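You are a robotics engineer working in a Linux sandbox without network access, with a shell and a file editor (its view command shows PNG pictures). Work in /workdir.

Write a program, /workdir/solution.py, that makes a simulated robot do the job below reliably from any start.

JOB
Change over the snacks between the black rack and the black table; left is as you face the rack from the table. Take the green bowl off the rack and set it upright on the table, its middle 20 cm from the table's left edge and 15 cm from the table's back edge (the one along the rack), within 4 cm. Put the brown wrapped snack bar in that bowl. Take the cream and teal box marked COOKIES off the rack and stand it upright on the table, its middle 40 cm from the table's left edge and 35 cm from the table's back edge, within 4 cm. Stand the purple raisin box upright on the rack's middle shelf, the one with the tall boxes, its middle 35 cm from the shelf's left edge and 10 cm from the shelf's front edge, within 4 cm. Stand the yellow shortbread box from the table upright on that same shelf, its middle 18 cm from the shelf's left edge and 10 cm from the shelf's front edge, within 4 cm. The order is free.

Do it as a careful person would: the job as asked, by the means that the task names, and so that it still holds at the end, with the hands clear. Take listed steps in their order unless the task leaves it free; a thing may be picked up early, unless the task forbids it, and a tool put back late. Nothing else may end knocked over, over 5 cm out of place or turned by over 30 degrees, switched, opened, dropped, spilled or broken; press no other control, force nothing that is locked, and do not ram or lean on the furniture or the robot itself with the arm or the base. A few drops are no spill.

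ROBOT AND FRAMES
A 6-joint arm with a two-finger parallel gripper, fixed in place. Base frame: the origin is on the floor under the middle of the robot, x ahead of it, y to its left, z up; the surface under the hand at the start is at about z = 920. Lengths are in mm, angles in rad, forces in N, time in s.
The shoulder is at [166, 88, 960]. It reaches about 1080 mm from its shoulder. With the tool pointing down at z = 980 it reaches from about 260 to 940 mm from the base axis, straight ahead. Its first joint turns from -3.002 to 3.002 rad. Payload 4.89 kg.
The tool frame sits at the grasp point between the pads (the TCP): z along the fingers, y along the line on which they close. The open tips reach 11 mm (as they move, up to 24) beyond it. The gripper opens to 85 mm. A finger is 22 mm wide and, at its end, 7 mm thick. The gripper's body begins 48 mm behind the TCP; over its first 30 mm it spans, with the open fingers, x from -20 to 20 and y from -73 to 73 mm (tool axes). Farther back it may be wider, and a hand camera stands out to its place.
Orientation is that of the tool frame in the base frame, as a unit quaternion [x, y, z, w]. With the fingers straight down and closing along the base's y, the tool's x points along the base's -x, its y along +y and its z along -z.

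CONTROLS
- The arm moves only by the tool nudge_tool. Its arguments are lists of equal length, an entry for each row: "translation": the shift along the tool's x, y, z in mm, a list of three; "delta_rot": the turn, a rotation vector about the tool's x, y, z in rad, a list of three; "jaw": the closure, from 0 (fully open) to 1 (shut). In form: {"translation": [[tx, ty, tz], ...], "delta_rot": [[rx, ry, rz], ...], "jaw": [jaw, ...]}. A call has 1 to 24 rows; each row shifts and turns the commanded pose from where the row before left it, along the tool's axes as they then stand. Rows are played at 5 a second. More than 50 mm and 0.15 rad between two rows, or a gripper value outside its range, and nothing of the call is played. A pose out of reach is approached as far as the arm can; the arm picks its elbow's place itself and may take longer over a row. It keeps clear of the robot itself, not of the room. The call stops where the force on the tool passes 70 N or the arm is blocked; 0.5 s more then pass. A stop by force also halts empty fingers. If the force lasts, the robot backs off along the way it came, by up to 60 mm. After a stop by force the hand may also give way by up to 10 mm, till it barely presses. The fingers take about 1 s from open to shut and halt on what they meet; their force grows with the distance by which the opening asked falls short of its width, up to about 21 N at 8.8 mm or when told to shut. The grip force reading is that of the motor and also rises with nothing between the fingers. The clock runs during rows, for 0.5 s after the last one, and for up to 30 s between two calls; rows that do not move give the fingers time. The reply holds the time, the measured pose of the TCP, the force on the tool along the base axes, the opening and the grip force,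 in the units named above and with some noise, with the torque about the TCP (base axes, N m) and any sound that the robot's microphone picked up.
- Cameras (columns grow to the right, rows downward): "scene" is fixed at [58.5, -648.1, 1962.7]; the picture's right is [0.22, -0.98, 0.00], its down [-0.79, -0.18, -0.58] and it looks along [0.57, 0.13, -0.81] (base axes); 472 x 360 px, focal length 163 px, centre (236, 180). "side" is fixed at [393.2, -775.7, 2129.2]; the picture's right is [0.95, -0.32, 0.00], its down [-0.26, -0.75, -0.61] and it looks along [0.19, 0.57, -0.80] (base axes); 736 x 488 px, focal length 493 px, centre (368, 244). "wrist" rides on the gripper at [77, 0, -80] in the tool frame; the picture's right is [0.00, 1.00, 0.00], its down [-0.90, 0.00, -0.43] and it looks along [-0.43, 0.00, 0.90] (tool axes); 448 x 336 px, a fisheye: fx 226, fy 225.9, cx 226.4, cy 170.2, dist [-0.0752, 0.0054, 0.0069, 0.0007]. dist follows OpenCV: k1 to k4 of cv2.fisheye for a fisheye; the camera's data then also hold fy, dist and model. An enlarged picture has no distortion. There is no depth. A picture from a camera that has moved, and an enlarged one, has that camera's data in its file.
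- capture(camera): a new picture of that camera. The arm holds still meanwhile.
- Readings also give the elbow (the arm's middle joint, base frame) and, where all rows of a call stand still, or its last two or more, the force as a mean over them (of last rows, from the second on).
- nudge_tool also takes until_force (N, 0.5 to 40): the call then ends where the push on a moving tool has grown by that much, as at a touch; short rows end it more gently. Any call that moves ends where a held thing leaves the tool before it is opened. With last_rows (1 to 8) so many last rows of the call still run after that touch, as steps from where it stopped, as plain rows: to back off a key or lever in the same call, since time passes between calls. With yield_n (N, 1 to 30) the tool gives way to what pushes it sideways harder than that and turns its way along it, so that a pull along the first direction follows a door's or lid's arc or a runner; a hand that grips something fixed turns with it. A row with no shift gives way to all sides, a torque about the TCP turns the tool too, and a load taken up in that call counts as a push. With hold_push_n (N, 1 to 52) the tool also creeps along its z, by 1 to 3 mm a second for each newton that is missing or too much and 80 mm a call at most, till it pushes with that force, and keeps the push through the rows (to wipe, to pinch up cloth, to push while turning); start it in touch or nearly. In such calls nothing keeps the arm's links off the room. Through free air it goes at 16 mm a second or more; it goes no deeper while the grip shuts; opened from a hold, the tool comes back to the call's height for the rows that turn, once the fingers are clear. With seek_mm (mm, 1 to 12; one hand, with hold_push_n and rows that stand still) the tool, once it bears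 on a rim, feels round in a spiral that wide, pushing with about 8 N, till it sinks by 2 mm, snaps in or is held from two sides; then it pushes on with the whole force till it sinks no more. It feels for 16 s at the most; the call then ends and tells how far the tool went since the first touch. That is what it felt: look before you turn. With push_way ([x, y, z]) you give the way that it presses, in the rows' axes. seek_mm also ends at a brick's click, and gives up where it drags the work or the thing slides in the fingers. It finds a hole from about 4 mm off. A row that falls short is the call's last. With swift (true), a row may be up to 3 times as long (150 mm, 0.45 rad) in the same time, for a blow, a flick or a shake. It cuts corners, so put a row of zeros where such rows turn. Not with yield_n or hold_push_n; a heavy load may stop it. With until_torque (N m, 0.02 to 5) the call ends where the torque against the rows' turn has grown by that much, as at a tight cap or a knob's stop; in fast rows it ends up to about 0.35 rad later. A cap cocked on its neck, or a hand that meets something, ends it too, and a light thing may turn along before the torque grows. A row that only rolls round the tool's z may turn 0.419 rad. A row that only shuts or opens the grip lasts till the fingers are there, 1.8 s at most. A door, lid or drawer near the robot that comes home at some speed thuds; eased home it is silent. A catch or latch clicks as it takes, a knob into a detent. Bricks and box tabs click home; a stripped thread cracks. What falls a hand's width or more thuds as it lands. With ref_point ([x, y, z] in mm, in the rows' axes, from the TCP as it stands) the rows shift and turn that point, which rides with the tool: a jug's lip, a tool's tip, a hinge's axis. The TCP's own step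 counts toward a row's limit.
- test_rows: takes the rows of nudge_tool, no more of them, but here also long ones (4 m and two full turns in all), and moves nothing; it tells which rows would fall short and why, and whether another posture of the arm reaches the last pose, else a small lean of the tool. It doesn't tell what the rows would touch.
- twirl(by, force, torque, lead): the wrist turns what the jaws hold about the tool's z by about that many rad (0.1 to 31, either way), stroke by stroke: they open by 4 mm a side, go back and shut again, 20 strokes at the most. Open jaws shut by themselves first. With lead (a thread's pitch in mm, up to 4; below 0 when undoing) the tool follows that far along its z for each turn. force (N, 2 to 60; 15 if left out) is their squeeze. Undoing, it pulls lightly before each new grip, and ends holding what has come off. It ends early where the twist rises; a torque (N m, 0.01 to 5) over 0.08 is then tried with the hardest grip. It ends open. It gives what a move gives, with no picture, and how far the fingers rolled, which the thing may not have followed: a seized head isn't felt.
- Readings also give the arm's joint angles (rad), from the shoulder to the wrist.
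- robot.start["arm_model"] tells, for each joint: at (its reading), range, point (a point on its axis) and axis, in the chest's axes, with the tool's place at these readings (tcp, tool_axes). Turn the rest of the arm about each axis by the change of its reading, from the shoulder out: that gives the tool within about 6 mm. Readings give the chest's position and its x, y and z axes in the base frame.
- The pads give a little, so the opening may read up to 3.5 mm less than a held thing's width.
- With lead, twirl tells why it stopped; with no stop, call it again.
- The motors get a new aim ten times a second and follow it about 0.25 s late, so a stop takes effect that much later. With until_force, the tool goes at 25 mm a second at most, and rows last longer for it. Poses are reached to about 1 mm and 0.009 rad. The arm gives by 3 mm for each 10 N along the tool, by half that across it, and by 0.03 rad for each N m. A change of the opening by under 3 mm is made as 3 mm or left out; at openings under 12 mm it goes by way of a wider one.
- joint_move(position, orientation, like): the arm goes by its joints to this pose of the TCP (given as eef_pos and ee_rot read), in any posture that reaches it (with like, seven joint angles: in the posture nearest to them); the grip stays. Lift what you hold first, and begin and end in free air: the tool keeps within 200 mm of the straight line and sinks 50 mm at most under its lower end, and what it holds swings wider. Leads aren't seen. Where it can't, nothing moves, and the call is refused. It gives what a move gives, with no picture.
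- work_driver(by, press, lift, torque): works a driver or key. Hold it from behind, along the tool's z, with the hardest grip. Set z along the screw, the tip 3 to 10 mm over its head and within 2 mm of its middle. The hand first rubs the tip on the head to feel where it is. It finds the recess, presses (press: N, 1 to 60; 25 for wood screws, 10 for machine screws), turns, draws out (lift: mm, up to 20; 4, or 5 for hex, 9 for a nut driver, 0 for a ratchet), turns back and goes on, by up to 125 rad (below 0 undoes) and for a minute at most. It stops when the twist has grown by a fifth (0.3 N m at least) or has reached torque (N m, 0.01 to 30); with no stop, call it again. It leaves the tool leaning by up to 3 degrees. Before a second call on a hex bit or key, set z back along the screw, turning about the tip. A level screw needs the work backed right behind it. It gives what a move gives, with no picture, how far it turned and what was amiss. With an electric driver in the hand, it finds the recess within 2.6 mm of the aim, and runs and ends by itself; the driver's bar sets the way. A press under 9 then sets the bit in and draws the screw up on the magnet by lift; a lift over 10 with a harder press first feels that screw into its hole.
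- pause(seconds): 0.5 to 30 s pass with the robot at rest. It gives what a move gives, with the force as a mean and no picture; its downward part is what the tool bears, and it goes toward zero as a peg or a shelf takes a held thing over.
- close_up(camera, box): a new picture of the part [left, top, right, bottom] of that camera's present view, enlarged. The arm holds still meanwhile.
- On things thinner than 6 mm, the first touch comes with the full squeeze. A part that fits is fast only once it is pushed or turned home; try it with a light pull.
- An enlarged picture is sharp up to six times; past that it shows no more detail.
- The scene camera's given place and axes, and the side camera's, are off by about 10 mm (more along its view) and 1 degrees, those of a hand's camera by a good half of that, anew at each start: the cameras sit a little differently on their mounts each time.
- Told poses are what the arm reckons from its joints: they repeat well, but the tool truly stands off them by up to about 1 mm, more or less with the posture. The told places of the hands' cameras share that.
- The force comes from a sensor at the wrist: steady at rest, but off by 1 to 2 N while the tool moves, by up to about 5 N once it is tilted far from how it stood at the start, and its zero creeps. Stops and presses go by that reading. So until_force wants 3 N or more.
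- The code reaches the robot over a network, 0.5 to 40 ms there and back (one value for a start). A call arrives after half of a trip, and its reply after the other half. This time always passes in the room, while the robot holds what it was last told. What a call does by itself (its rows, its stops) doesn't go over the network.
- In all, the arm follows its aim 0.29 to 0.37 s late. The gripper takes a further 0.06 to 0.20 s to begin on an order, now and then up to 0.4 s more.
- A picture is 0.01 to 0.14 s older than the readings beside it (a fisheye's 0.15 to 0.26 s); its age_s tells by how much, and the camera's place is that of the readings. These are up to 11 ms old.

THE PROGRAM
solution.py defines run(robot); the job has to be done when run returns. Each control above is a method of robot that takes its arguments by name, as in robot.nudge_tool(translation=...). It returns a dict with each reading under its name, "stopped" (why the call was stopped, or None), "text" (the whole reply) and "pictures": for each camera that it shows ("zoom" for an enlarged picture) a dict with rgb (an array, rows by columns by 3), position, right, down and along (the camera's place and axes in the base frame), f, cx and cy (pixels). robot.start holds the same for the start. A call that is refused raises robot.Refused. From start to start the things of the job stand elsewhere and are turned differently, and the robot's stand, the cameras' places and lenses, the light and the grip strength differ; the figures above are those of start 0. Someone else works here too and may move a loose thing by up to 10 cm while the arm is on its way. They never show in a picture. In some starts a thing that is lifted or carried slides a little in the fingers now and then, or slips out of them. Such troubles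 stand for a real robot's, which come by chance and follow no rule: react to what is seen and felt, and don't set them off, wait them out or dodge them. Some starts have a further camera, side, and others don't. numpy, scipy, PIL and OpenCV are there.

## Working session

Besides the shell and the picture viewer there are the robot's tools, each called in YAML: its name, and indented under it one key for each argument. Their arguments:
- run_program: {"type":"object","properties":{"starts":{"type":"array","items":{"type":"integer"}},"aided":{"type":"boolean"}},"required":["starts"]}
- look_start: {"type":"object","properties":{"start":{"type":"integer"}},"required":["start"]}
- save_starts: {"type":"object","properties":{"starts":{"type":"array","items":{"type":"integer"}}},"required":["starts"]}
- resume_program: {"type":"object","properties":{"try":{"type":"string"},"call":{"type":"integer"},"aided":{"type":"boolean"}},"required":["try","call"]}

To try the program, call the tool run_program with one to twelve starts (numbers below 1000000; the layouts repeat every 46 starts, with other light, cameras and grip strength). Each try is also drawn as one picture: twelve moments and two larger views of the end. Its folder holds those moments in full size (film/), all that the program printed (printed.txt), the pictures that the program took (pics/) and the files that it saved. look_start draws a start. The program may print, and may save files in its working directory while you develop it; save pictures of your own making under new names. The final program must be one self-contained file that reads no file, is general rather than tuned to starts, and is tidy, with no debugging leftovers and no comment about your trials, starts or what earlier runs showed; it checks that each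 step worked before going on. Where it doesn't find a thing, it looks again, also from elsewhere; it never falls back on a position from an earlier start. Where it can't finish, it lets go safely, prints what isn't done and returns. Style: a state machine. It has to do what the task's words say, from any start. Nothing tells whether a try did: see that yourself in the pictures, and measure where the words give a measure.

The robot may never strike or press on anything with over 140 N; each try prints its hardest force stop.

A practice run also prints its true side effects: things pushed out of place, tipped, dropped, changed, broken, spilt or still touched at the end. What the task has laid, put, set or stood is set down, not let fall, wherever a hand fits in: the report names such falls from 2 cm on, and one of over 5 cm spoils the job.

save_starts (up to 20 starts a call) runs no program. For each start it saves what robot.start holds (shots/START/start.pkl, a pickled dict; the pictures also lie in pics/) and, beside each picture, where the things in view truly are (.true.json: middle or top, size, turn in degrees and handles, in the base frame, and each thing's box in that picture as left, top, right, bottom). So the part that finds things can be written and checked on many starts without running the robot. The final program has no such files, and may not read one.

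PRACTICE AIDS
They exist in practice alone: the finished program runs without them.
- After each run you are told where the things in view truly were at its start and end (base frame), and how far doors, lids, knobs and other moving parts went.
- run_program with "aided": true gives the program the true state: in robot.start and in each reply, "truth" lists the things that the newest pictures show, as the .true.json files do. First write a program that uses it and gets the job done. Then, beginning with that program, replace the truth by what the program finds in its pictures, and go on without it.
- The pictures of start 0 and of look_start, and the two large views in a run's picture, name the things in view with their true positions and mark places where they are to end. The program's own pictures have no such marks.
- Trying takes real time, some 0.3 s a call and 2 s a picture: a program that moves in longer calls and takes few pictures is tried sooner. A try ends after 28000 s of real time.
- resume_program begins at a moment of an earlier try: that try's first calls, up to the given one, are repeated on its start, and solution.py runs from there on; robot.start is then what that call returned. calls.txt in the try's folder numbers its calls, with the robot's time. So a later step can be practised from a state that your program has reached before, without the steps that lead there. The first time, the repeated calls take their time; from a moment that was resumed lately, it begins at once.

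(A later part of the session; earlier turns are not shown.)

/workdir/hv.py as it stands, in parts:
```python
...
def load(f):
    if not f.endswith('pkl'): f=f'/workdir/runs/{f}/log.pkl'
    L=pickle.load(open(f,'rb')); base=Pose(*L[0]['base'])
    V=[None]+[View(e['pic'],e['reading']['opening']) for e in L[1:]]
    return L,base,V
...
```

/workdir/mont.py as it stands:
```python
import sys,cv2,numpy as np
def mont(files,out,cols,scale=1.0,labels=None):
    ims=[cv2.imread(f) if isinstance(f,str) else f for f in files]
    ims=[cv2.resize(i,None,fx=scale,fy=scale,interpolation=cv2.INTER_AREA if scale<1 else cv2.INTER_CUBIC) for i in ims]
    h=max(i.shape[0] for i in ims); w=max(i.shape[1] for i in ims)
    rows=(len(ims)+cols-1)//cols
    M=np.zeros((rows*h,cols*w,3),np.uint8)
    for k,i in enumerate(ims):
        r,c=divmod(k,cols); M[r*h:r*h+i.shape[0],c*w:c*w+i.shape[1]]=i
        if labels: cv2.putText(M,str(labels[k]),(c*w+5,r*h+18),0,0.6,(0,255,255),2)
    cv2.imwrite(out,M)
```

```bash
cd /workdir && ls runs | tail -20; for d in runs/052_*; do echo == $d; grep -E "inhand|PLAN|took|down|search" $d/notes.txt | cut -c1-210 | head -90; done | head -150
```

```text
044_start111
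044_start112
044_start114
044_start121
044_start139
044_start94
050_start10
051_start1013
051_start102
051_start1022
051_start1023
051_start1035
051_start104
051_start1052
051_start148
051_start56
052_start1023
052_start105
052_start111
052_start148
== runs/052_start1023
[76]   search 10 green bowl 3 merit 1.84 [ 300.  132. 1290.] yaw 0 tilt 0 err [ 2.3 -0.1  0. ]
[76]   search 10 cookie box 3 merit 1.97 [ 485.  144. 1327.] yaw 29 tilt 0 err [-1.2 -1.9 -0.7]
[76]   search 10 shortbread box 8 merit 1.90 [ 561. -313.  958.] yaw 112 tilt 0 err [ 0.8 -1.4 -0.2]
[76]   search 10 raisin box 8 merit 1.85 [ 257. -359.  988.] yaw 86 tilt 0 err [-1.3 -1.   0.5]
[76]   search 10 snack bar 8 merit 2.15 [476. -62. 930.] yaw 66 tilt 0 err [-0.5  0.5 -1.3]
[100]   search 12 green bowl 2 merit 1.94 [ 300.  132. 1290.] yaw 0 tilt 0 err [ 2.3 -0.1  0. ]
[100] PLAN green bowl az65 dip62 cam-0.0 cost6 lowFalse to [ 200. -150.  944.]
[114] took 3.2 21.2 give 0.39
[133] down dz -1.3 [ 0.8 -0.6  0.9] 3.2 20.7
[148]   search 15 green bowl 2 merit 2.13 [ 196. -146.  944.] yaw 130 tilt 0 err [-0.9 -3.2  0. ]
[172]   search 17 cookie box 2 merit 1.86 [ 485.  144. 1327.] yaw 29 tilt 0 err [-1.2 -1.9 -0.7]
[172] PLAN cookie box az29 dip30 cam-0.9 cost28 lowFalse to [ 400. -350.  982.]
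[188] took 34.0 11.2 give 0.39
[191]    inhand 19 lift tool [ 394.   86. 1391.] want [ 63.   0. -22.] is [ 63.   1. -23.] grip 11.4 34.0 T [-0.23, 0.13, -0.34] F [-2.3  1.9 -2. ]
[196]    inhand 20 carry tool [ 373. -192. 1399.] want [ 63.  -0. -22.] is [ 63.  -0. -23.] grip 11.8 34.0 T [-0.33, 0.22, -0.29] F [-2.1  1.  -1.1]
[200]    inhand 21 carry tool [ 400. -412. 1056.] want [ 63.  -0. -22.] is [ 61.  -0. -28.] grip 11.8 34.0 T [-0.45, 0.2, -0.28] F [-1.8  0.2 -0.3]
[202]    inhand 22 set_down tool [ 401. -413. 1023.] want [ 63.  -0. -22.] is [ 62.   0. -28.] grip 11.0 34.0 T [-0.46, 0.19, -0.31] F [-2.1  0.2 -0.4]
[205]    inhand 23 set_down tool [ 400. -413. 1005.] want [ 63.   0. -22.] is [ 62.  -0. -24.] grip 11.6 34.0 T [-0.31, 0.05, -0.19] F [-2.2  0.4  2.5]
[205] down dz 1.5 [-2.2  0.4  2.5] 34.0 11.6
[227]   search 25 cookie box 2 merit 2.36 [ 400. -349.  982.] yaw 90 tilt 0 err [-1.5 -0.6 -0.3]
[246]   search 27 shortbread box 2 merit 2.13 [ 559. -313.  958.] yaw 113 tilt 0 err [1.8 0.3 0.7]
[246] PLAN shortbread box az-67 dip50 cam-0.6 cost34 lowFalse to [  99.  139. 1302.]
[261] took 41.7 9.8 give 0.39
[263]    inhand 29 lift tool [ 539. -267. 1026.] want [-51.   0. -18.] is [-53.  -0. -18.] grip 9.7 41.7 T [-0.06, 0.06, -0.02] F [ 0.2  0.6 -3. ]
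[268]    inhand 30 carry tool [ 268.  -53. 1324.] want [-51.   0. -18.] is [-54.  -0. -18.] grip 9.3 41.7 T [-0.17, -0.03, -0.06] F [-1.1  1.1 -2.6]
[272]    inhand 31 carry tool [ 166.   34. 1384.] want [-51.   0. -18.] is [-53.  -0. -19.] grip 9.2 41.7 T [-0.26, 0.07, -0.15] F [-1.9  0.6 -1. ]
[277]    inhand 32 carry tool [ 108.   88. 1372.] want [-51.   0. -17.] is [-54.  -0. -18.] grip 9.3 41.7 T [-0.26, 0.02, -0.1] F [-0.8 -0.4 -0.2]
[279]    inhand 33 set_down tool [ 108.   89. 1340.] want [-51.   0. -18.] is [-53.   0. -18.] grip 9.5 41.7 T [-0.31, 0.07, -0.11] F [-0.9 -0.1 -0.3]
[282]    inhand 34 set_down tool [ 109.   90. 1320.] want [-51.   0. -18.] is [-54.  -0. -18.] grip 9.4 41.7 T [-0.3, -0.05, -0.19] F [-1.1 -0.   1.4]
[282] down dz 0.5 [-1.1 -0.   1.4] 41.7 9.4
[306]   search 36 shortbread box 2 merit 2.04 [  99.  145. 1302.] yaw -80 tilt 0 err [-2.2 -0.1 -0.3]
[323]   search 38 raisin box 2 merit 2.07 [ 257. -359.  988.] yaw 86 tilt 0 err [-1.3 -1.   0.5]
[323] PLAN raisin box az86 dip15 cam-1.0 cost3 lowFalse to [ 269.  139. 1332.]
[347] took 34.0 14.4 give 0.39
[350]    inhand 40 lift tool [ 255. -384. 1057.] want [ 25.  -0. -17.] is [ 23.  -0. -18.] grip 14.4 33.7 T [-0.4, 0.19, -0.43] F [-2.4  0.8 -0.9]
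[355]    inhand 41 carry tool [ 219. -184. 1370.] want [ 25.  -0. -18.] is [ 23.  -0. -18.] grip 13.9 33.7 T [-0.29, 0.16, -0.47] F [-2.5  1.  -1.5]
[360]    inhand 42 carry tool [ 265.  114. 1400.] want [ 25.   0. -17.] is [ 24.   1. -18.] grip 14.7 33.7 T [-0.38, 0.25, -0.39] F [-2.4  0.6 -0.6]
[362]    inhand 43 set_down tool [ 265.  115. 1371.] want [ 25.   0. -17.] is [ 23.   0. -18.] grip 14.4 33.7 T [-0.37, 0.22, -0.39] F [-2.2  0.8 -0.9]
[365]    inhand 44 set_down tool [ 264.  114. 1351.] want [ 25.  -0. -18.] is [ 23.  -0. -18.] grip 14.2 33.7 T [-0.32, 0.07, -0.39] F [-1.8  0.6  1.8]
[365] down dz 0.6 [-1.8  0.6  1.8] 33.7 14.2
[386]   search 46 raisin box 2 merit 1.92 [ 267.  137. 1332.] yaw 80 tilt 0 err [-0.4 -1.1 -0.2]
[404]   search 48 green bowl 2 merit 2.09 [ 199. -145.  944.] yaw 0 tilt 0 err [-3.  -1.9  0. ]
[415]   search 50 snack bar 2 merit 2.22 [475. -61. 930.] yaw 67 tilt 0 err [-0.5 -0.8 -0.5]
[415] PLAN snack bar az67 dip90 cam-0.0 cost0 lowFalse to [ 192. -149.  964.]
[429] took 33.7 9.5 give 0.39
[443] down dz -4.8 [ 0.8 -0.8  0.4] 33.7 9.8
[460]   search 54 green bowl 2 merit 1.63 [ 203. -142.  944.] yaw 0 tilt 0 err [-6.   0.4  0. ]
[477]   search 56 cookie box 2 merit 2.13 [ 400. -349.  982.] yaw 90 tilt 0 err [-1.5 -0.6 -0.3]
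[494]   search 58 shortbread box 2 merit 2.27 [  99.  145. 1302.] yaw -80 tilt 0 err [-2.2 -0.1 -0.3]
[520]   search 60 raisin box 2 merit 1.95 [ 268.  137. 1332.] yaw 79 tilt 0 err [-0.7  0.1 -1.6]
== runs/052_start105
[74]   search 10 green bowl 3 merit 1.88 [ 261.   96. 1290.] yaw 0 tilt 0 err [ 1.  -0.5  0. ]
[74]   search 10 cookie box 3 merit 1.88 [ 483.  201. 1327.] yaw 73 tilt 0 err [ 0.2  1.  -0.2]
[74]   search 10 shortbread box 8 merit 2.12 [ 539. -195.  958.] yaw 29 tilt 0 err [ 1.7 -0.2 -0.5]
[74]   search 10 raisin box 8 merit 1.74 [ 285. -317.  988.] yaw 83 tilt 0 err [-2.6  1.4 -0.7]
[74]   search 10 snack bar 8 merit 2.06 [482. -32. 930.] yaw 175 tilt 0 err [-3.6 -0.5 -0.7]
[96]   search 12 green bowl 2 merit 1.96 [ 259.   96. 1290.] yaw 0 tilt 0 err [-0.1  1.6  0. ]
[96] PLAN green bowl az85 dip62 cam-0.0 cost0 lowFalse to [ 200. -150.  944.]
[114] took 5.2 32.2 give 0.31
[142]   search 15 green bowl 2 merit 2.12 [ 243. -138.  944.] yaw 85 tilt 0 err [ 1.5 -1.4  0. ]
[160]   search 17 green bowl 2 merit 2.10 [ 241. -139.  944.] yaw 85 tilt 0 err [2.5 0.1 0. ]
[160] PLAN green bowl az0 dip62 cam-0.0 cost0 lowFalse to [ 200. -150.  944.]
[189]   search 20 green bowl 2 merit 2.19 [ 292. -131.  944.] yaw 0 tilt 0 err [2.8 0.7 0. ]
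[202]   search 22 green bowl 2 merit 2.11 [ 294. -130.  944.] yaw 0 tilt 0 err [ 2.  -0.5  0. ]
[202] PLAN green bowl az0 dip62 cam-0.0 cost0 lowFalse to [ 200. -150.  944.]
[222] took 3.6 30.3 give 0.31
[232] down dz -0.2 [ 1.2  1.1 -1.1] 3.6 29.6
[251]   search 25 green bowl 2 merit 2.17 [ 203. -152.  944.] yaw -10 tilt 0 err [ 0.6 -1.1  0. ]
[273]   search 27 cookie box 2 merit 1.67 [ 482.  201. 1327.] yaw 73 tilt 0 err [ 0.3  2.  -0.2]
[273] PLAN cookie box az73 dip12 cam1.0 cost26 lowFalse to [ 400. -350.  982.]
[289] took 33.6 14.1 give 0.31
[292]    inhand 29 lift tool [ 446.  131. 1392.] want [ 57.  -0. -12.] is [ 49.  -2. -41.] grip 14.0 33.6 T [-0.18, 0.03, -0.59] F [-4.   1.3 -2.1]
[298]    inhand 30 carry tool [ 432. -260. 1400.] want [ 57.   0. -12.] is [ 47.  -1. -46.] grip 13.9 33.6 T [-0.16, 0.04, -0.42] F [-2.8  1.3 -2.2]
[303]    inhand 31 carry tool [ 411. -407. 1047.] want [ 57.  -0. -12.] is [ 52.  -1. -46.] grip 13.8 33.6 T [-0.07, -0.26, -0.76] F [-3.1  1.4  2.9]
[305]    inhand 32 set_down tool [ 410. -407. 1018.] want [ 57.  -0. -12.] is [ 60.  -0. -36.] grip 13.6 33.6 T [-0.26, 0.0, -0.6] F [-4.1  1.1  1.9]
[306]    inhand 33 set_down tool [ 410. -407. 1018.] want [ 57.   0. -12.] is [ 61.   0. -36.] grip 13.7 33.6 T [-0.29, 0.0, -0.53] F [-4.1  1.3  2.2]
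[306] down dz 24.4 [-4.1  1.3  2.2] 33.6 13.7
[306]   down cookie box dz 24
[328]   search 35 cookie box 2 merit 2.04 [ 399. -348.  982.] yaw 101 tilt 0 err [-1.7  0.5 -0.3]
[346]   search 37 shortbread box 2 merit 2.11 [ 540. -194.  958.] yaw 28 tilt 0 err [ 0.9 -0.7 -1.2]
[358]   search 39 raisin box 2 merit 2.04 [ 285. -315.  988.] yaw 85 tilt 0 err [-0.8  1.6  0.7]
[358] PLAN raisin box az85 dip15 cam-1.0 cost3 lowFalse to [ 269.  139. 1332.]
[386] took 34.0 12.1 give 0.31
[388]    inhand 41 lift tool [ 283. -339. 1057.] want [ 25.   0. -17.] is [ 25.  -1. -17.] grip 12.7 34.0 T [-0.22, 0.0, -0.56] F [-3.9  1.2 -2.3]
[393]    inhand 42 carry tool [ 214. -119. 1406.] want [ 25.   0. -17.] is [ 25.  -1. -17.] grip 12.3 34.0 T [-0.23, -0.04, -0.59] F [-4.2  0.3 -2.4]
[397]    inhand 43 carry tool [ 269.  114. 1402.] want [ 25.   0. -17.] is [ 26.  -2. -18.] grip 12.9 34.0 T [-0.27, -0.01, -0.63] F [-4.5  0.1 -1.9]
[399]    inhand 44 set_down tool [ 269.  114. 1370.] want [ 25.   0. -17.] is [ 26.  -2. -18.] grip 11.7 34.0 T [-0.27, 0.04, -0.54] F [-4.   1.1 -2. ]
[402]    inhand 45 set_down tool [ 268.  114. 1350.] want [ 25.   0. -18.] is [ 26.  -2. -17.] grip 12.7 34.0 T [-0.28, 0.05, -0.61] F [-4.3  0.2 -1.3]
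[402] down dz 0.1 [-4.3  0.2 -1.3] 34.0 12.7
[430]   search 47 raisin box 2 merit 2.02 [ 268.  137. 1332.] yaw 89 tilt 0 err [-2.   2.1  0.1]
[446]   search 49 shortbread box 2 merit 2.16 [ 540. -194.  958.] yaw 29 tilt 0 err [ 0.9 -0.7 -0.3]
[458]   search 51 green bowl 2 merit 2.10 [ 203. -153.  944.] yaw -10 tilt 0 err [-0.6 -0.7  0. ]
[475]   search 53 snack bar 2 merit 2.10 [482. -31. 930.] yaw 176 tilt 0 err [-3.4  0.  -0.1]
[475] PLAN snack bar az6 dip75 cam0.3 cost13 lowFalse to [ 196. -157.  964.]
[494] took 33.6 13.0 give 0.31
[514] down dz -4.1 [-1.1 -0.   1.4] 33.6 12.8
[530]   search 57 green bowl 2 merit 1.63 [ 205. -150.  944.] yaw 0 tilt 0 err [ 1.  -1.9  0. ]
[548]   search 59 shortbread box 2 merit 2.35 [ 540. -194.  958.] yaw 29 tilt 0 err [ 0.9 -0.7 -0.3]
[548] PLAN shortbread box az29 dip65 cam-0.4 cost16 lowFalse to [ 360. -600.  958.]
[562] took 41.2 11.2 give 0.31
[565]    inhand 61 lift tool [ 541. -193. 1027.] want [  0.   0. -18.] is [  1.  -2. -18.] grip 11.1 41.2 T [0.14, -0.07, 0.05] F [ 0.6 -0.8 -2.3]
[569]    inhand 62 carry tool [ 505. -407. 1152.] want [  0.  -0. -18.] is [  1.  -2. -18.] grip 10.8 41.2 T [0.26, 0.13, 0.04] F [ 2.2 -0.5 -1.7]
[573]    inhand 63 carry tool [ 361. -601. 1026.] want [  0.   0. -17.] is [  2.  -2. -17.] grip 11.2 41.2 T [0.26, 0.18, -0.03] F [ 2.4 -0.3 -1.9]
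[575]    inhand 64 set_down tool [ 359. -600.  995.] want [  0.   0. -18.] is [  1.  -1. -18.] grip 10.6 41.2 T [0.3, 0.16, -0.01] F [ 2.3 -0.5 -1.5]
[578]    inhand 65 set_down tool [ 360. -600.  975.] want [  0.   0. -17.] is [  1.  -2. -18.] grip 11.1 41.2 T [0.3, 0.14, 0.05] F [ 1.5 -0.8  0.6]
[578] down dz 0.4 [ 1.5 -0.8  0.6] 41.2 11.1
[602]   search 67 shortbread box 2 merit 2.06 [ 360. -602.  958.] yaw 160 tilt 0 err [ 1.4  0.1 -0. ]
[602] PLAN shortbread box az-20 dip50 cam-0.6 cost34 lowFalse to [  99.  139. 1302.]
[617] took 41.2 11.7 give 0.31
[620]    inhand 69 lift tool [ 312. -584. 1027.] want [-51.  -0. -17.] is [-54.   1. -18.] grip 11.6 41.2 T [0.16, 0.19, -0.14] F [ 2.3  0.6 -2.7]
[626]    inhand 70 carry tool [ 260. -167. 1334.] want [-51.  -0. -17.] is [-53.   1. -22.] grip 11.4 41.2 T [0.18, 0.15, -0.02] F [ 2.1  0.1 -2.7]
[631]    inhand 71 carry tool [  89.   88. 1373.] want [-51.  -0. -17.] is [-52.   1. -21.] grip 12.0 41.2 T [-0.22, -0.07, -0.17] F [-2.  -0.3 -1.2]
[633]    inhand 72 set_down tool [  90.   89. 1340.] want [-51.  -0. -18.] is [-52.   1. -22.] grip 12.1 41.2 T [-0.21, 0.01, -0.12] F [-1.6 -0.1 -1. ]
[636]    inhand 73 set_down tool [  90.   88. 1321.] want [-51.  -0. -17.] is [-52.   2. -19.] grip 12.0 41.2 T [-0.18, 0.06, -0.04] F [-1.1 -0.4  2.1]
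[636] down dz 0.9 [-1.1 -0.4  2.1] 41.2 12.0
[662]   search 75 shortbread box 2 merit 2.35 [  98.  137. 1302.] yaw 79 tilt 0 err [ 2.9 -2.2 -1. ]
[674]   search 77 green bowl 2 merit 1.60 [ 205. -150.  944.] yaw 0 tilt 0 err [ 1.  -1.9  0. ]
[689]   search 79 cookie box 2 merit 2.05 [ 399. -347.  982.] yaw 101 tilt 0 err [-0.6  0.3  0.4]
[706]   search 81 raisin box 2 merit 1.92 [ 267.  137. 1332.] yaw 90 tilt 0 err [-2.8  2.9  0.4]
== runs/052_start111
[78]   search 10 green bowl 3 merit 1.87 [ 272.  132. 1290.] yaw 0 tilt 0 err [-1.2  1.7  0. ]
[78]   search 10 cookie box 3 merit 1.83 [ 500.  140. 1327.] yaw 40 tilt 0 err [ 2.3  2.2 -0.3]
[78]   search 10 shortbread box 8 merit 1.87 [ 560. -264.  958.] yaw 57 tilt 0 err [2.5 0.7 0.3]
[78]   search 10 raisin box 8 merit 1.75 [ 245. -340.  988.] yaw 101 tilt 0 err [-2.   1.8  1. ]
[78]   search 10 snack bar 8 merit 2.14 [ 528. -105.  930.] yaw 4 tilt 0 err [-0.2  2.8  0.9]
[103]   search 12 green bowl 2 merit 1.96 [ 270.  130. 1290.] yaw 0 tilt 0 err [-2.4 -0.7  0. ]
[103] PLAN green bowl az65 dip62 cam-0.0 cost6 lowFalse to [ 200. -150.  944.]
[117] took 5.3 29.1 give 0.34
[134] down dz -0.3 [-1.8 -0.3 -0.4] 5.3 28.9
[150]   search 15 green bowl 2 merit 2.16 [ 199. -147.  944.] yaw 120 tilt 0 err [4.  1.2 0. ]
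[173]   search 17 cookie box 2 merit 2.02 [ 499.  139. 1327.] yaw 40 tilt 0 err [ 0.8  2.2 -0.3]
[173] PLAN cookie box az40 dip30 cam-0.9 cost28 lowFalse to [ 400. -350.  982.]
[189] took 34.0 10.7 give 0.34
[192]    inhand 19 lift tool [ 451.   99. 1401.] want [ 63.  -0. -22.] is [ 63.  -2. -22.] grip 11.4 34.0 T [0.17, 0.2, 0.23] F [ 2.5 -1.2 -2. ]
[197]    inhand 20 carry tool [ 470. -244. 1399.] want [ 63.   0. -22.] is [ 61.  -2. -23.] grip 10.5 34.0 T [0.16, 0.26, 0.22] F [ 2.1 -1.3 -1.4]
[202]    inhand 21 carry tool [ 401. -413. 1056.] want [ 63.  -0. -22.] is [ 59.  -0. -27.] grip 10.9 34.0 T [-0.08, 0.03, -0.04] F [-0.2 -1.3 -2.2]
[204]    inhand 22 set_down tool [ 400. -413. 1024.] want [ 63.  -0. -22.] is [ 59.   0. -27.] grip 11.1 34.0 T [-0.09, 0.06, -0.02] F [-0.1 -1.5 -1.8]
[208]    inhand 23 set_down tool [ 399. -413. 1005.] want [ 63.   0. -22.] is [ 60.  -1. -23.] grip 11.1 34.0 T [-0.01, -0.05, -0.05] F [-0.1 -1.6  0.3]
[208] down dz 0.7 [-0.1 -1.6  0.3] 34.0 11.1
[229]   search 25 cookie box 2 merit 2.28 [ 401. -350.  982.] yaw 89 tilt 0 err [ 2.3 -1.2 -0.8]
[249]   search 27 shortbread box 2 merit 2.10 [ 560. -263.  958.] yaw 57 tilt 0 err [ 3.   1.4 -0.3]
[262]   search 29 raisin box 2 merit 1.99 [ 245. -338.  988.] yaw 100 tilt 0 err [-3.7  2.1 -0.4]
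[262] PLAN raisin box az100 dip15 cam-1.0 cost3 lowFalse to [ 269.  139. 1332.]
[278] took 33.7 15.4 give 0.34
[280]    inhand 31 lift tool [ 249. -363. 1057.] want [ 25.   0. -18.] is [ 22.  -0. -18.] grip 15.0 33.7 T [0.02, -0.1, -0.21] F [-1.1 -2.4 -3.4]
[286]    inhand 32 carry tool [ 235.  -98. 1450.] want [ 25.   0. -17.] is [ 21.  -1. -22.] grip 14.3 33.7 T [-0.02, -0.04, -0.02] F [-0.1 -2.2 -3. ]
[291]    inhand 33 carry tool [ 266.  113. 1404.] want [ 25.   0. -17.] is [  8.  -1. -71.] grip 12.6 34.0 T [-0.21, 0.03, 0.08] F [ 1.9 -3.7  5.8]
[292]    inhand 34 set_down tool [ 266.  113. 1404.] want [ 25.   0. -17.] is [  9.  -1. -71.] grip 12.9 34.0 T [-0.06, 0.06, 0.0] F [ 0.4 -2.5  1.5]
[294]    inhand 35 set_down tool [ 265.  114. 1404.] want [ 25.   0. -17.] is [  9.  -1. -71.] grip 12.2 34.0 T [-0.1, 0.04, 0.09] F [ 1.  -2.1  1.2]
```

```bash
cd /workdir && for d in runs/052_start111; do echo == $d; grep -E "inhand|PLAN|took|down|search|PLAY|TEXT" $d/notes.txt | cut -c1-190 | sed -n 28,70p; cat $d/printed.txt | tail -30; done; grep -E "inhand" runs/052_start148/notes.txt | cut -c1-120
```

```text
== runs/052_start111
[292]    inhand 34 set_down tool [ 266.  113. 1404.] want [ 25.   0. -17.] is [  9.  -1. -71.] grip 12.9 34.0 T [-0.06, 0.06, 0.0] F [ 0.4 -2.5  1.5]
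[294]    inhand 35 set_down tool [ 265.  114. 1404.] want [ 25.   0. -17.] is [  9.  -1. -71.] grip 12.2 34.0 T [-0.1, 0.04, 0.09] F [ 1.  -2.1  1.2]
[294] down dz 53.8 [ 1.  -2.1  1.2] 34.0 12.2
[294]   down raisin box dz 54
[316]   search 37 raisin box 2 merit 1.99 [ 268.  123. 1332.] yaw 79 tilt 0 err [-1.1 -0.8 -0.6]
[331]   search 39 shortbread box 2 merit 2.17 [ 560. -263.  958.] yaw 57 tilt 0 err [ 2.8  1.8 -0.3]
[343]   search 41 green bowl 2 merit 2.10 [ 201. -148.  944.] yaw 120 tilt 0 err [ 3.6 -0.6  0. ]
[353]   search 43 snack bar 2 merit 2.12 [ 528. -105.  930.] yaw 3 tilt 0 err [-0.3  2.8 -0.2]
[353] PLAN snack bar az3 dip90 cam-0.0 cost0 lowFalse to [ 193. -150.  964.]
[366] took 33.7 8.5 give 0.34
[380] down dz -6.3 [-1.3 -0.4 -0.1] 33.7 8.3
[402]   search 47 green bowl 2 merit 1.64 [ 203. -147.  944.] yaw 0 tilt 0 err [ 3.4 -2.   0. ]
[415]   search 49 shortbread box 2 merit 2.11 [ 560. -263.  958.] yaw 57 tilt 0 err [ 2.8  1.8 -0.3]
[415] PLAN shortbread box az57 dip65 cam-0.4 cost15 lowFalse to [ 360. -600.  958.]
[430] took 41.6 9.0 give 0.34
[432]    inhand 51 lift tool [ 560. -263. 1026.] want [ -0.  -0. -17.] is [ -2.  -2. -18.] grip 8.7 41.6 T [0.06, 0.03, 0.01] F [ 0.7 -0.1 -2. ]
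[437]    inhand 52 carry tool [ 359. -600. 1029.] want [ -0.  -0. -17.] is [ -1.  -2. -18.] grip 9.2 41.6 T [0.14, 0.11, -0.07] F [ 1.7  0.  -1.8]
[438]    inhand 53 set_down tool [ 359. -600. 1017.] want [ -0.   0. -17.] is [  1.  -1. -60.] grip 1.4 43.9 T [0.12, 0.11, -0.07] F [ 1.1 -0.1  0.6]
[463]   search 55 shortbread box 2 merit 2.12 [ 361. -598.  958.] yaw -21 tilt 0 err [-0.2  3.6 -0.3]
[476]   search 57 shortbread box 2 merit 2.20 [ 361. -599.  958.] yaw 160 tilt 0 err [0.5 3.2 0.4]
[476] PLAN shortbread box az-20 dip50 cam-0.6 cost34 lowFalse to [  99.  139. 1302.]
[492] took 41.6 9.4 give 0.34
[494]    inhand 59 lift tool [ 313. -581. 1026.] want [-51.  -0. -18.] is [-52.   1. -17.] grip 9.2 41.6 T [0.22, 0.1, -0.08] F [ 1.1 -0.1 -1.2]
[497]   PLAY carry stopped in row 9: the held thing left the tool; the commande [ 299.8 -498.1 1138.6] aim [ 283.8 -200.6 1308.1] 
[497]    inhand 60 carry tool [ 300. -498. 1139.] want [-51.  -0. -17.] is [  55.   43. -146.] grip 0.0 38.3 T [0.18, 0.02, -0.01] F [ 1.2 -0.6  0.6]
[518]   search 62 shortbread box 2 merit 1.98 [ 234. -530.  995.] yaw 160 tilt 90 err [-2.2  0.5 85.4]
[536]   search 64 shortbread box 2 merit 2.10 [ 233. -530.  995.] yaw 160 tilt 90 err [-1.9 -0.6 86.3]
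[536] PLAN shortbread box az-20 dip65 cam-0.4 cost8 lowFalse to [  99.  139. 1302.]
[552] took 41.6 9.2 give 0.34
[555]    inhand 66 lift tool [ 215. -522. 1092.] want [ 45.   0. -19.] is [ 46.   2. -21.] grip 8.9 41.6 T [0.16, 0.11, -0.06] F [ 1.1  0.  -1.3]
[560]    inhand 67 carry tool [ 237. -347. 1280.] want [ 45.   0. -19.] is [ 45.  -0. -19.] grip 9.2 41.6 T [0.12, 0.05, 0.05] F [ 0.9 -0.6 -1.8]
[564]    inhand 68 carry tool [ 253. -222. 1411.] want [ 45.   0. -19.] is [ 46.  -1. -19.] grip 9.7 41.6 T [0.14, 0.17, 0.19] F [ 1.9 -1.1 -1.1]
[569]    inhand 69 carry tool [ 100.   95. 1372.] want [ 45.   0. -19.] is [ 46.  -1. -18.] grip 9.5 41.6 T [-0.04, -0.03, -0.04] F [-0.3 -2.3 -1.5]
[571]    inhand 70 set_down tool [  99.   94. 1342.] want [ 45.   0. -19.] is [ 46.  -1. -19.] grip 9.5 41.6 T [-0.06, 0.0, -0.05] F [-0.3 -2.  -1.3]
[575]    inhand 71 set_down tool [  99.   94. 1321.] want [ 45.   0. -19.] is [ 46.  -2. -18.] grip 9.1 41.6 T [-0.15, -0.01, -0.03] F [-0.1 -1.7  1. ]
[575] down dz -0.8 [-0.1 -1.7  1. ] 41.6 9.1
[594]   search 73 shortbread box 2 merit 2.24 [ 100.  140. 1302.] yaw 90 tilt 0 err [-0.   0.3 -0.1]
[606]   search 75 green bowl 2 merit 1.64 [ 203. -146.  944.] yaw 0 tilt 0 err [ 4.2 -1.1  0. ]
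[621]   search 77 cookie box 2 merit 2.13 [ 401. -350.  982.] yaw 89 tilt 0 err [ 2.2 -0.7 -0.7]
[634]   search 79 raisin box 2 merit 1.95 [ 269.  123. 1332.] yaw 78 tilt 0 err [-1.3  0.3 -2. ]
  down raisin box dz 54
set_down: the shortbread box has left the fingers
  PLAY carry stopped in row 9: the held thing left the tool; the commande [ 299.8 -498.1 1138.6] aim [ 283.8 -200.6 1308.1] 
carry: the shortbread box has left the fingers
  search 62 shortbread box 2 merit 1.98 [ 234. -530.  995.] yaw 160 tilt 90 err [-2.2  0.5 85.4]
  search 64 shortbread box 2 merit 2.10 [ 233. -530.  995.] yaw 160 tilt 90 err [-1.9 -0.6 86.3]
  follow 65 shortbread box same err [-1.9 -0.6 86.3]
All done.
t 634 real 531 pics 80 room [ 0.5 -2.   0.1]
[247]    inhand 24 lift tool [ 418.  121. 1320.] want [73.  0. 17.] is [ 86. -25.  13.] grip 10.4 38.9 T [0.02, -0.05, -
[252]    inhand 25 carry tool [ 275.   66. 1320.] want [73. -0. 17.] is [ 87. -23.  12.] grip 9.8 38.9 T [0.07, -0.14, -
[253]    inhand 26 set_down tool [ 275.   66. 1330.] want [73. -0. 17.] is [ 87. -23.   8.] grip 9.1 38.9 T [0.12, -0.17
[256]    inhand 27 set_down tool [ 275.   66. 1310.] want [73.  0. 17.] is [ 86. -21.  16.] grip 9.2 38.3 T [0.08, -0.19
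[291]    inhand 31 lift tool [ 286.   91. 1401.] want [ 63.   0. -22.] is [ 63.   1. -22.] grip 12.6 33.7 T [-0.03, 0.04
[295]    inhand 32 carry tool [ 397. -220. 1321.] want [ 63.  -0. -22.] is [ 63.   1. -22.] grip 13.0 33.7 T [-0.04, 0.0
[299]    inhand 33 carry tool [ 390. -410. 1055.] want [ 63.  -0. -22.] is [ 63.   0. -22.] grip 12.8 33.7 T [-0.03, 0.0
[302]    inhand 34 set_down tool [ 389. -412. 1024.] want [ 63.  -0. -22.] is [ 63.   1. -22.] grip 12.5 33.7 T [-0.03, 
[305]    inhand 35 set_down tool [ 389. -412. 1004.] want [ 63.  -0. -22.] is [ 63.   1. -22.] grip 12.7 33.7 T [0.05, -
[364]    inhand 41 lift tool [ 539. -306. 1007.] want [57.  0.  3.] is [58.  0.  2.] grip 11.2 41.2 T [0.07, -0.14, -0.1
[368]    inhand 42 carry tool [ 381. -189. 1345.] want [57.  0.  3.] is [57. -0.  1.] grip 11.1 41.2 T [0.03, -0.11, -0.
[373]    inhand 43 carry tool [ 128.   90. 1353.] want [57.  0.  3.] is [ 54.   0. -52.] grip 12.1 41.2 T [0.29, -0.08, 
[374]    inhand 44 set_down tool [ 128.   90. 1347.] want [57.  0.  2.] is [ 55.   0. -45.] grip 11.6 41.2 T [0.31, -0.1
[375]    inhand 45 set_down tool [ 128.   90. 1347.] want [57.  0.  2.] is [ 55.   0. -45.] grip 10.8 41.2 T [0.24, -0.1
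[429]    inhand 51 lift tool [ 216. -362. 1058.] want [-31.  -0. -17.] is [-32.   0. -19.] grip 16.2 33.7 T [0.05, 0.15,
[434]    inhand 52 carry tool [ 220. -144. 1352.] want [-31.  -0. -17.] is [-32.   0. -18.] grip 16.4 33.7 T [0.01, 0.01
[438]    inhand 53 carry tool [ 253.  111. 1404.] want [-31.  -0. -17.] is [-31.  -0. -32.] grip 16.3 33.7 T [0.0, -0.08
[440]    inhand 54 set_down tool [ 253.  113. 1370.] want [-31.  -0. -17.] is [-31.  -1. -32.] grip 16.2 33.7 T [-0.02, 
[441]    inhand 55 set_down tool [ 253.  112. 1369.] want [-31.  -0. -17.] is [-30.   0. -32.] grip 16.2 33.7 T [0.08, -
[442]    inhand 56 set_down tool [ 253.  112. 1369.] want [-31.   0. -17.] is [-31.  -0. -31.] grip 16.5 33.7 T [0.01, -
```

```bash
cd /workdir; cat sl.py
```

```text
import sys,pickle
from mont import *
L=pickle.load(open(f'runs/{sys.argv[1]}/log.pkl','rb'))
ids=[i for i in eval(sys.argv[2]) if 0<i<len(L)]
mont([L[i]['pic']['rgb'][...,::-1].copy() for i in ids],sys.argv[3] if len(sys.argv)>3 else 'v/a.png',int(sys.argv[5]) if len(sys.argv)>5 else 5,float(sys.argv[4]) if len(sys.argv)>4 else 0.72,[f"{i} {L[i]['state']}" for i in ids])
```

```bash
cd /workdir && python - <<'E'
import pickle
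from mont import *
ims=[];labs=[]
for run,ids in (('052_start1023',[19,21,29,40]),('052_start105',[29,31,61,69]),('052_start111',[31,33,53,66]),('052_start148',[41,43,51,53])):
    L=pickle.load(open(f'runs/{run}/log.pkl','rb'))
    for i in ids: ims.append(L[i]['pic']['rgb'][...,::-1].copy()); labs.append(f'{run[9:]} {i}')
mont(ims,'v/a.png',4,0.85,labs)
E
```

```text
(no output)
```

View /workdir/v/a.png

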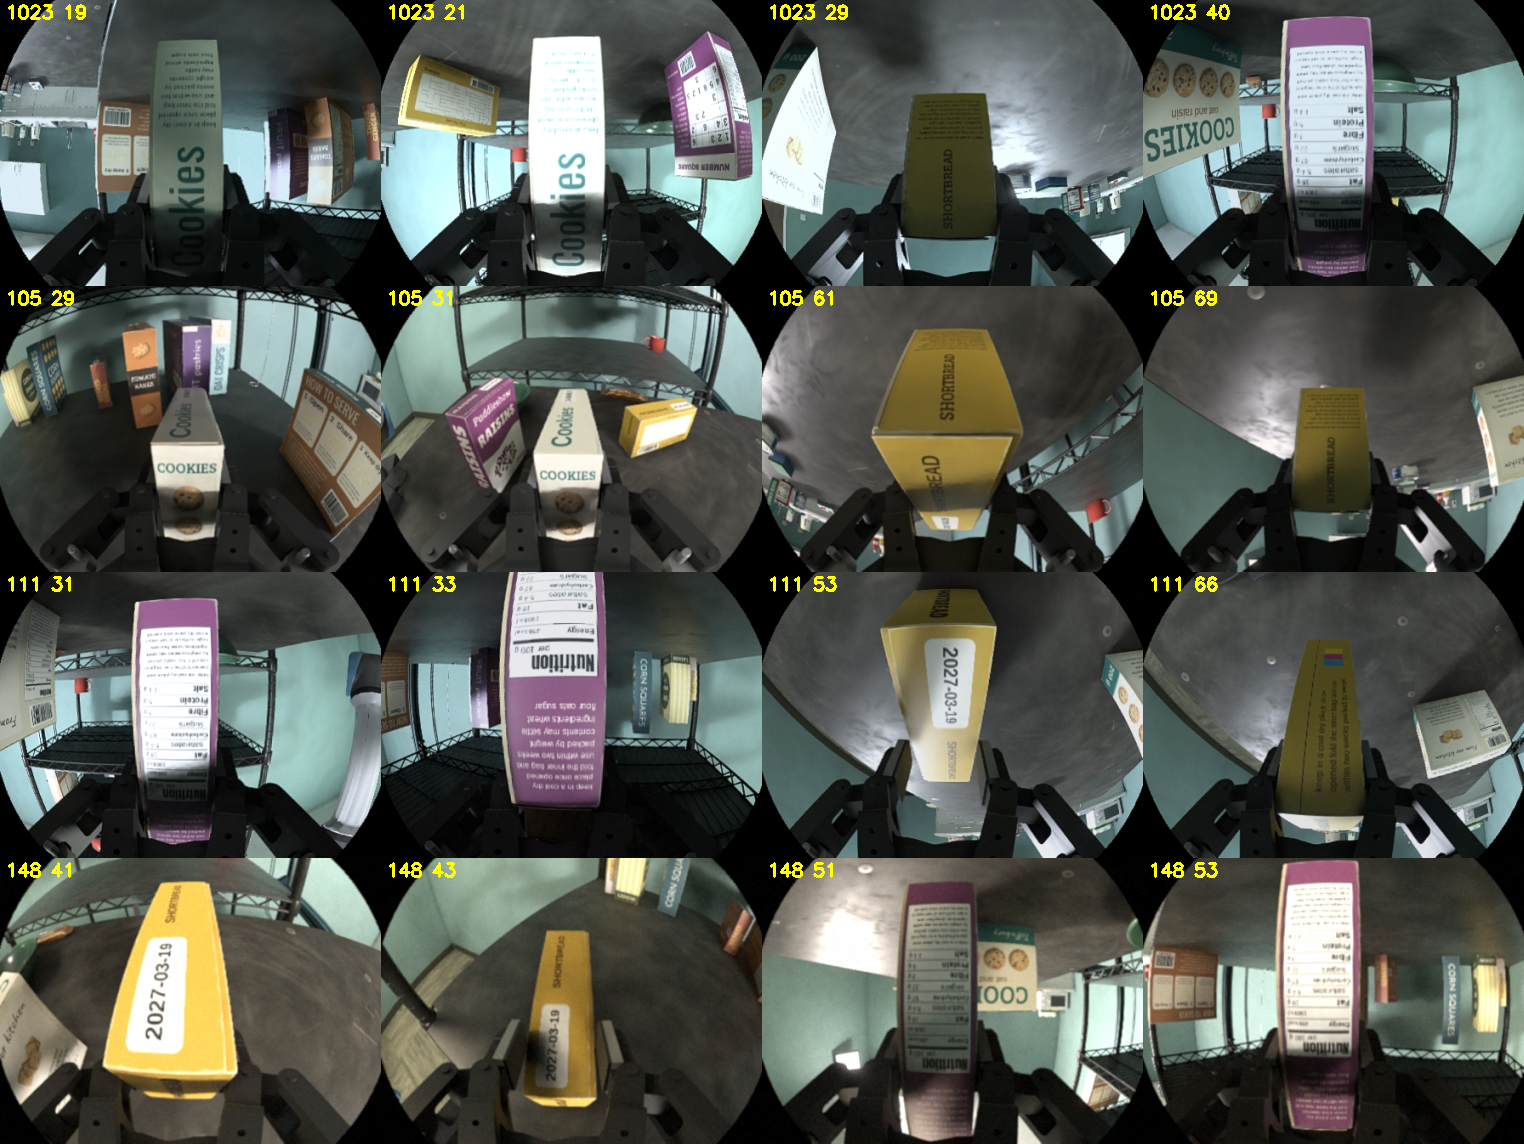

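```bash
cd /workdir && ls runs | wc -l; ls runs/052_start111; for d in runs/0[2-5]*_start*; do if grep -q "left the fingers" $d/printed.txt 2>/dev/null; then echo "== $d"; grep -A3 "left the fingers" $d/printed.txt | cut -c1-150 | grep -v "^t \|^--"; fi; done; ls -d runs/0[2-5]*_start* | wc -l
```

```text
113
calls.txt
film
film.png
log.pkl
notes.txt
pics
printed.txt
solution.py
== runs/025_start3
carry: the green bowl has left the fingers
  down raisin box dz 9
set_down: the snack bar did not touch down
All done.
== runs/026_start110
lift: the shortbread box has left the fingers
  PLAY lift stopped in row 8: the held thing left the tool; the commande [ 265.4 -374.2 1081.9] aim [ 265.2 -374.6 1082.5]
lift: the raisin box has left the fingers
All done.
== runs/026_start119
carry: the cookie box has left the fingers
set_down: the cookie box did not touch down
  down cookie box dz 36
All done.
== runs/026_start128
carry: the cookie box has left the fingers
  search 20 cookie box 2 merit 1.80 [ 460.  170. 1327.] yaw 73 tilt 0 err [-7.3 -0.1 -1.1]
  down cookie box dz 15
  down shortbread box dz 16
== runs/026_start129
carry: the shortbread box has left the fingers
All done.
== runs/032_start146
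carry: the cookie box has left the fingers
All done.
== runs/043_start167
carry: the cookie box has left the fingers
  down shortbread box dz 29
All done.
== runs/044_start105
carry: the raisin box has left the fingers
  search 27 raisin box 2 merit 1.75 [ 333. -259.  969.] yaw 83 tilt 90 err [  1.1   0.3 -88.9]
  search 29 raisin box 2 merit 1.64 [ 332. -259.  969.] yaw 82 tilt 90 err [  1.7   0.4 -89.9]
  follow 32 raisin box same err [  1.7   0.4 -89.9]
== runs/044_start111
carry: the snack bar has left the fingers
All done.
== runs/044_start114
carry: the green bowl has left the fingers
  down cookie box dz 14
  PLAY lift stopped in row 7: the held thing left the tool; the commande [ 338.7 -157.9  986.4] aim [ 338.5 -157.6 1001.3] 
lift: the snack bar has left the fingers
All done.
== runs/044_start94
carry: the shortbread box has left the fingers
All done.
== runs/051_start1023
carry: the cookie box has left the fingers
  search 20 cookie box 2 merit 0.31 None None err None
  search 22 cookie box 2 merit 0.55 None None err None
  search 25 cookie box 3 merit 0.98 None None err None
set_down: the raisin box has left the fingers
  search 73 green bowl 2 merit 1.52 [ 204. -161.  944.] yaw 0 tilt 0 err [-5.3  8.5  0. ]
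  search 75 snack bar 2 merit 2.15 None None err None
  search 77 snack bar 2 merit 2.14 None None err None
== runs/051_start148
carry: the raisin box has left the fingers
All done.
== runs/052_start105
carry: the green bowl has left the fingers
  follow 18 green bowl [51.  9.  0.] err [39.7 36.7  0. ]
The green bowl is not where it was.
  down cookie box dz 24
== runs/052_start111
set_down: the shortbread box has left the fingers
  PLAY carry stopped in row 9: the held thing left the tool; the commande [ 299.8 -498.1 1138.6] aim [ 283.8 -200.6 1308.1] 
carry: the shortbread box has left the fingers
  search 62 shortbread box 2 merit 1.98 [ 234. -530.  995.] yaw 160 tilt 90 err [-2.2  0.5 85.4]
  search 64 shortbread box 2 merit 2.10 [ 233. -530.  995.] yaw 160 tilt 90 err [-1.9 -0.6 86.3]
  follow 65 shortbread box same err [-1.9 -0.6 86.3]
77
```

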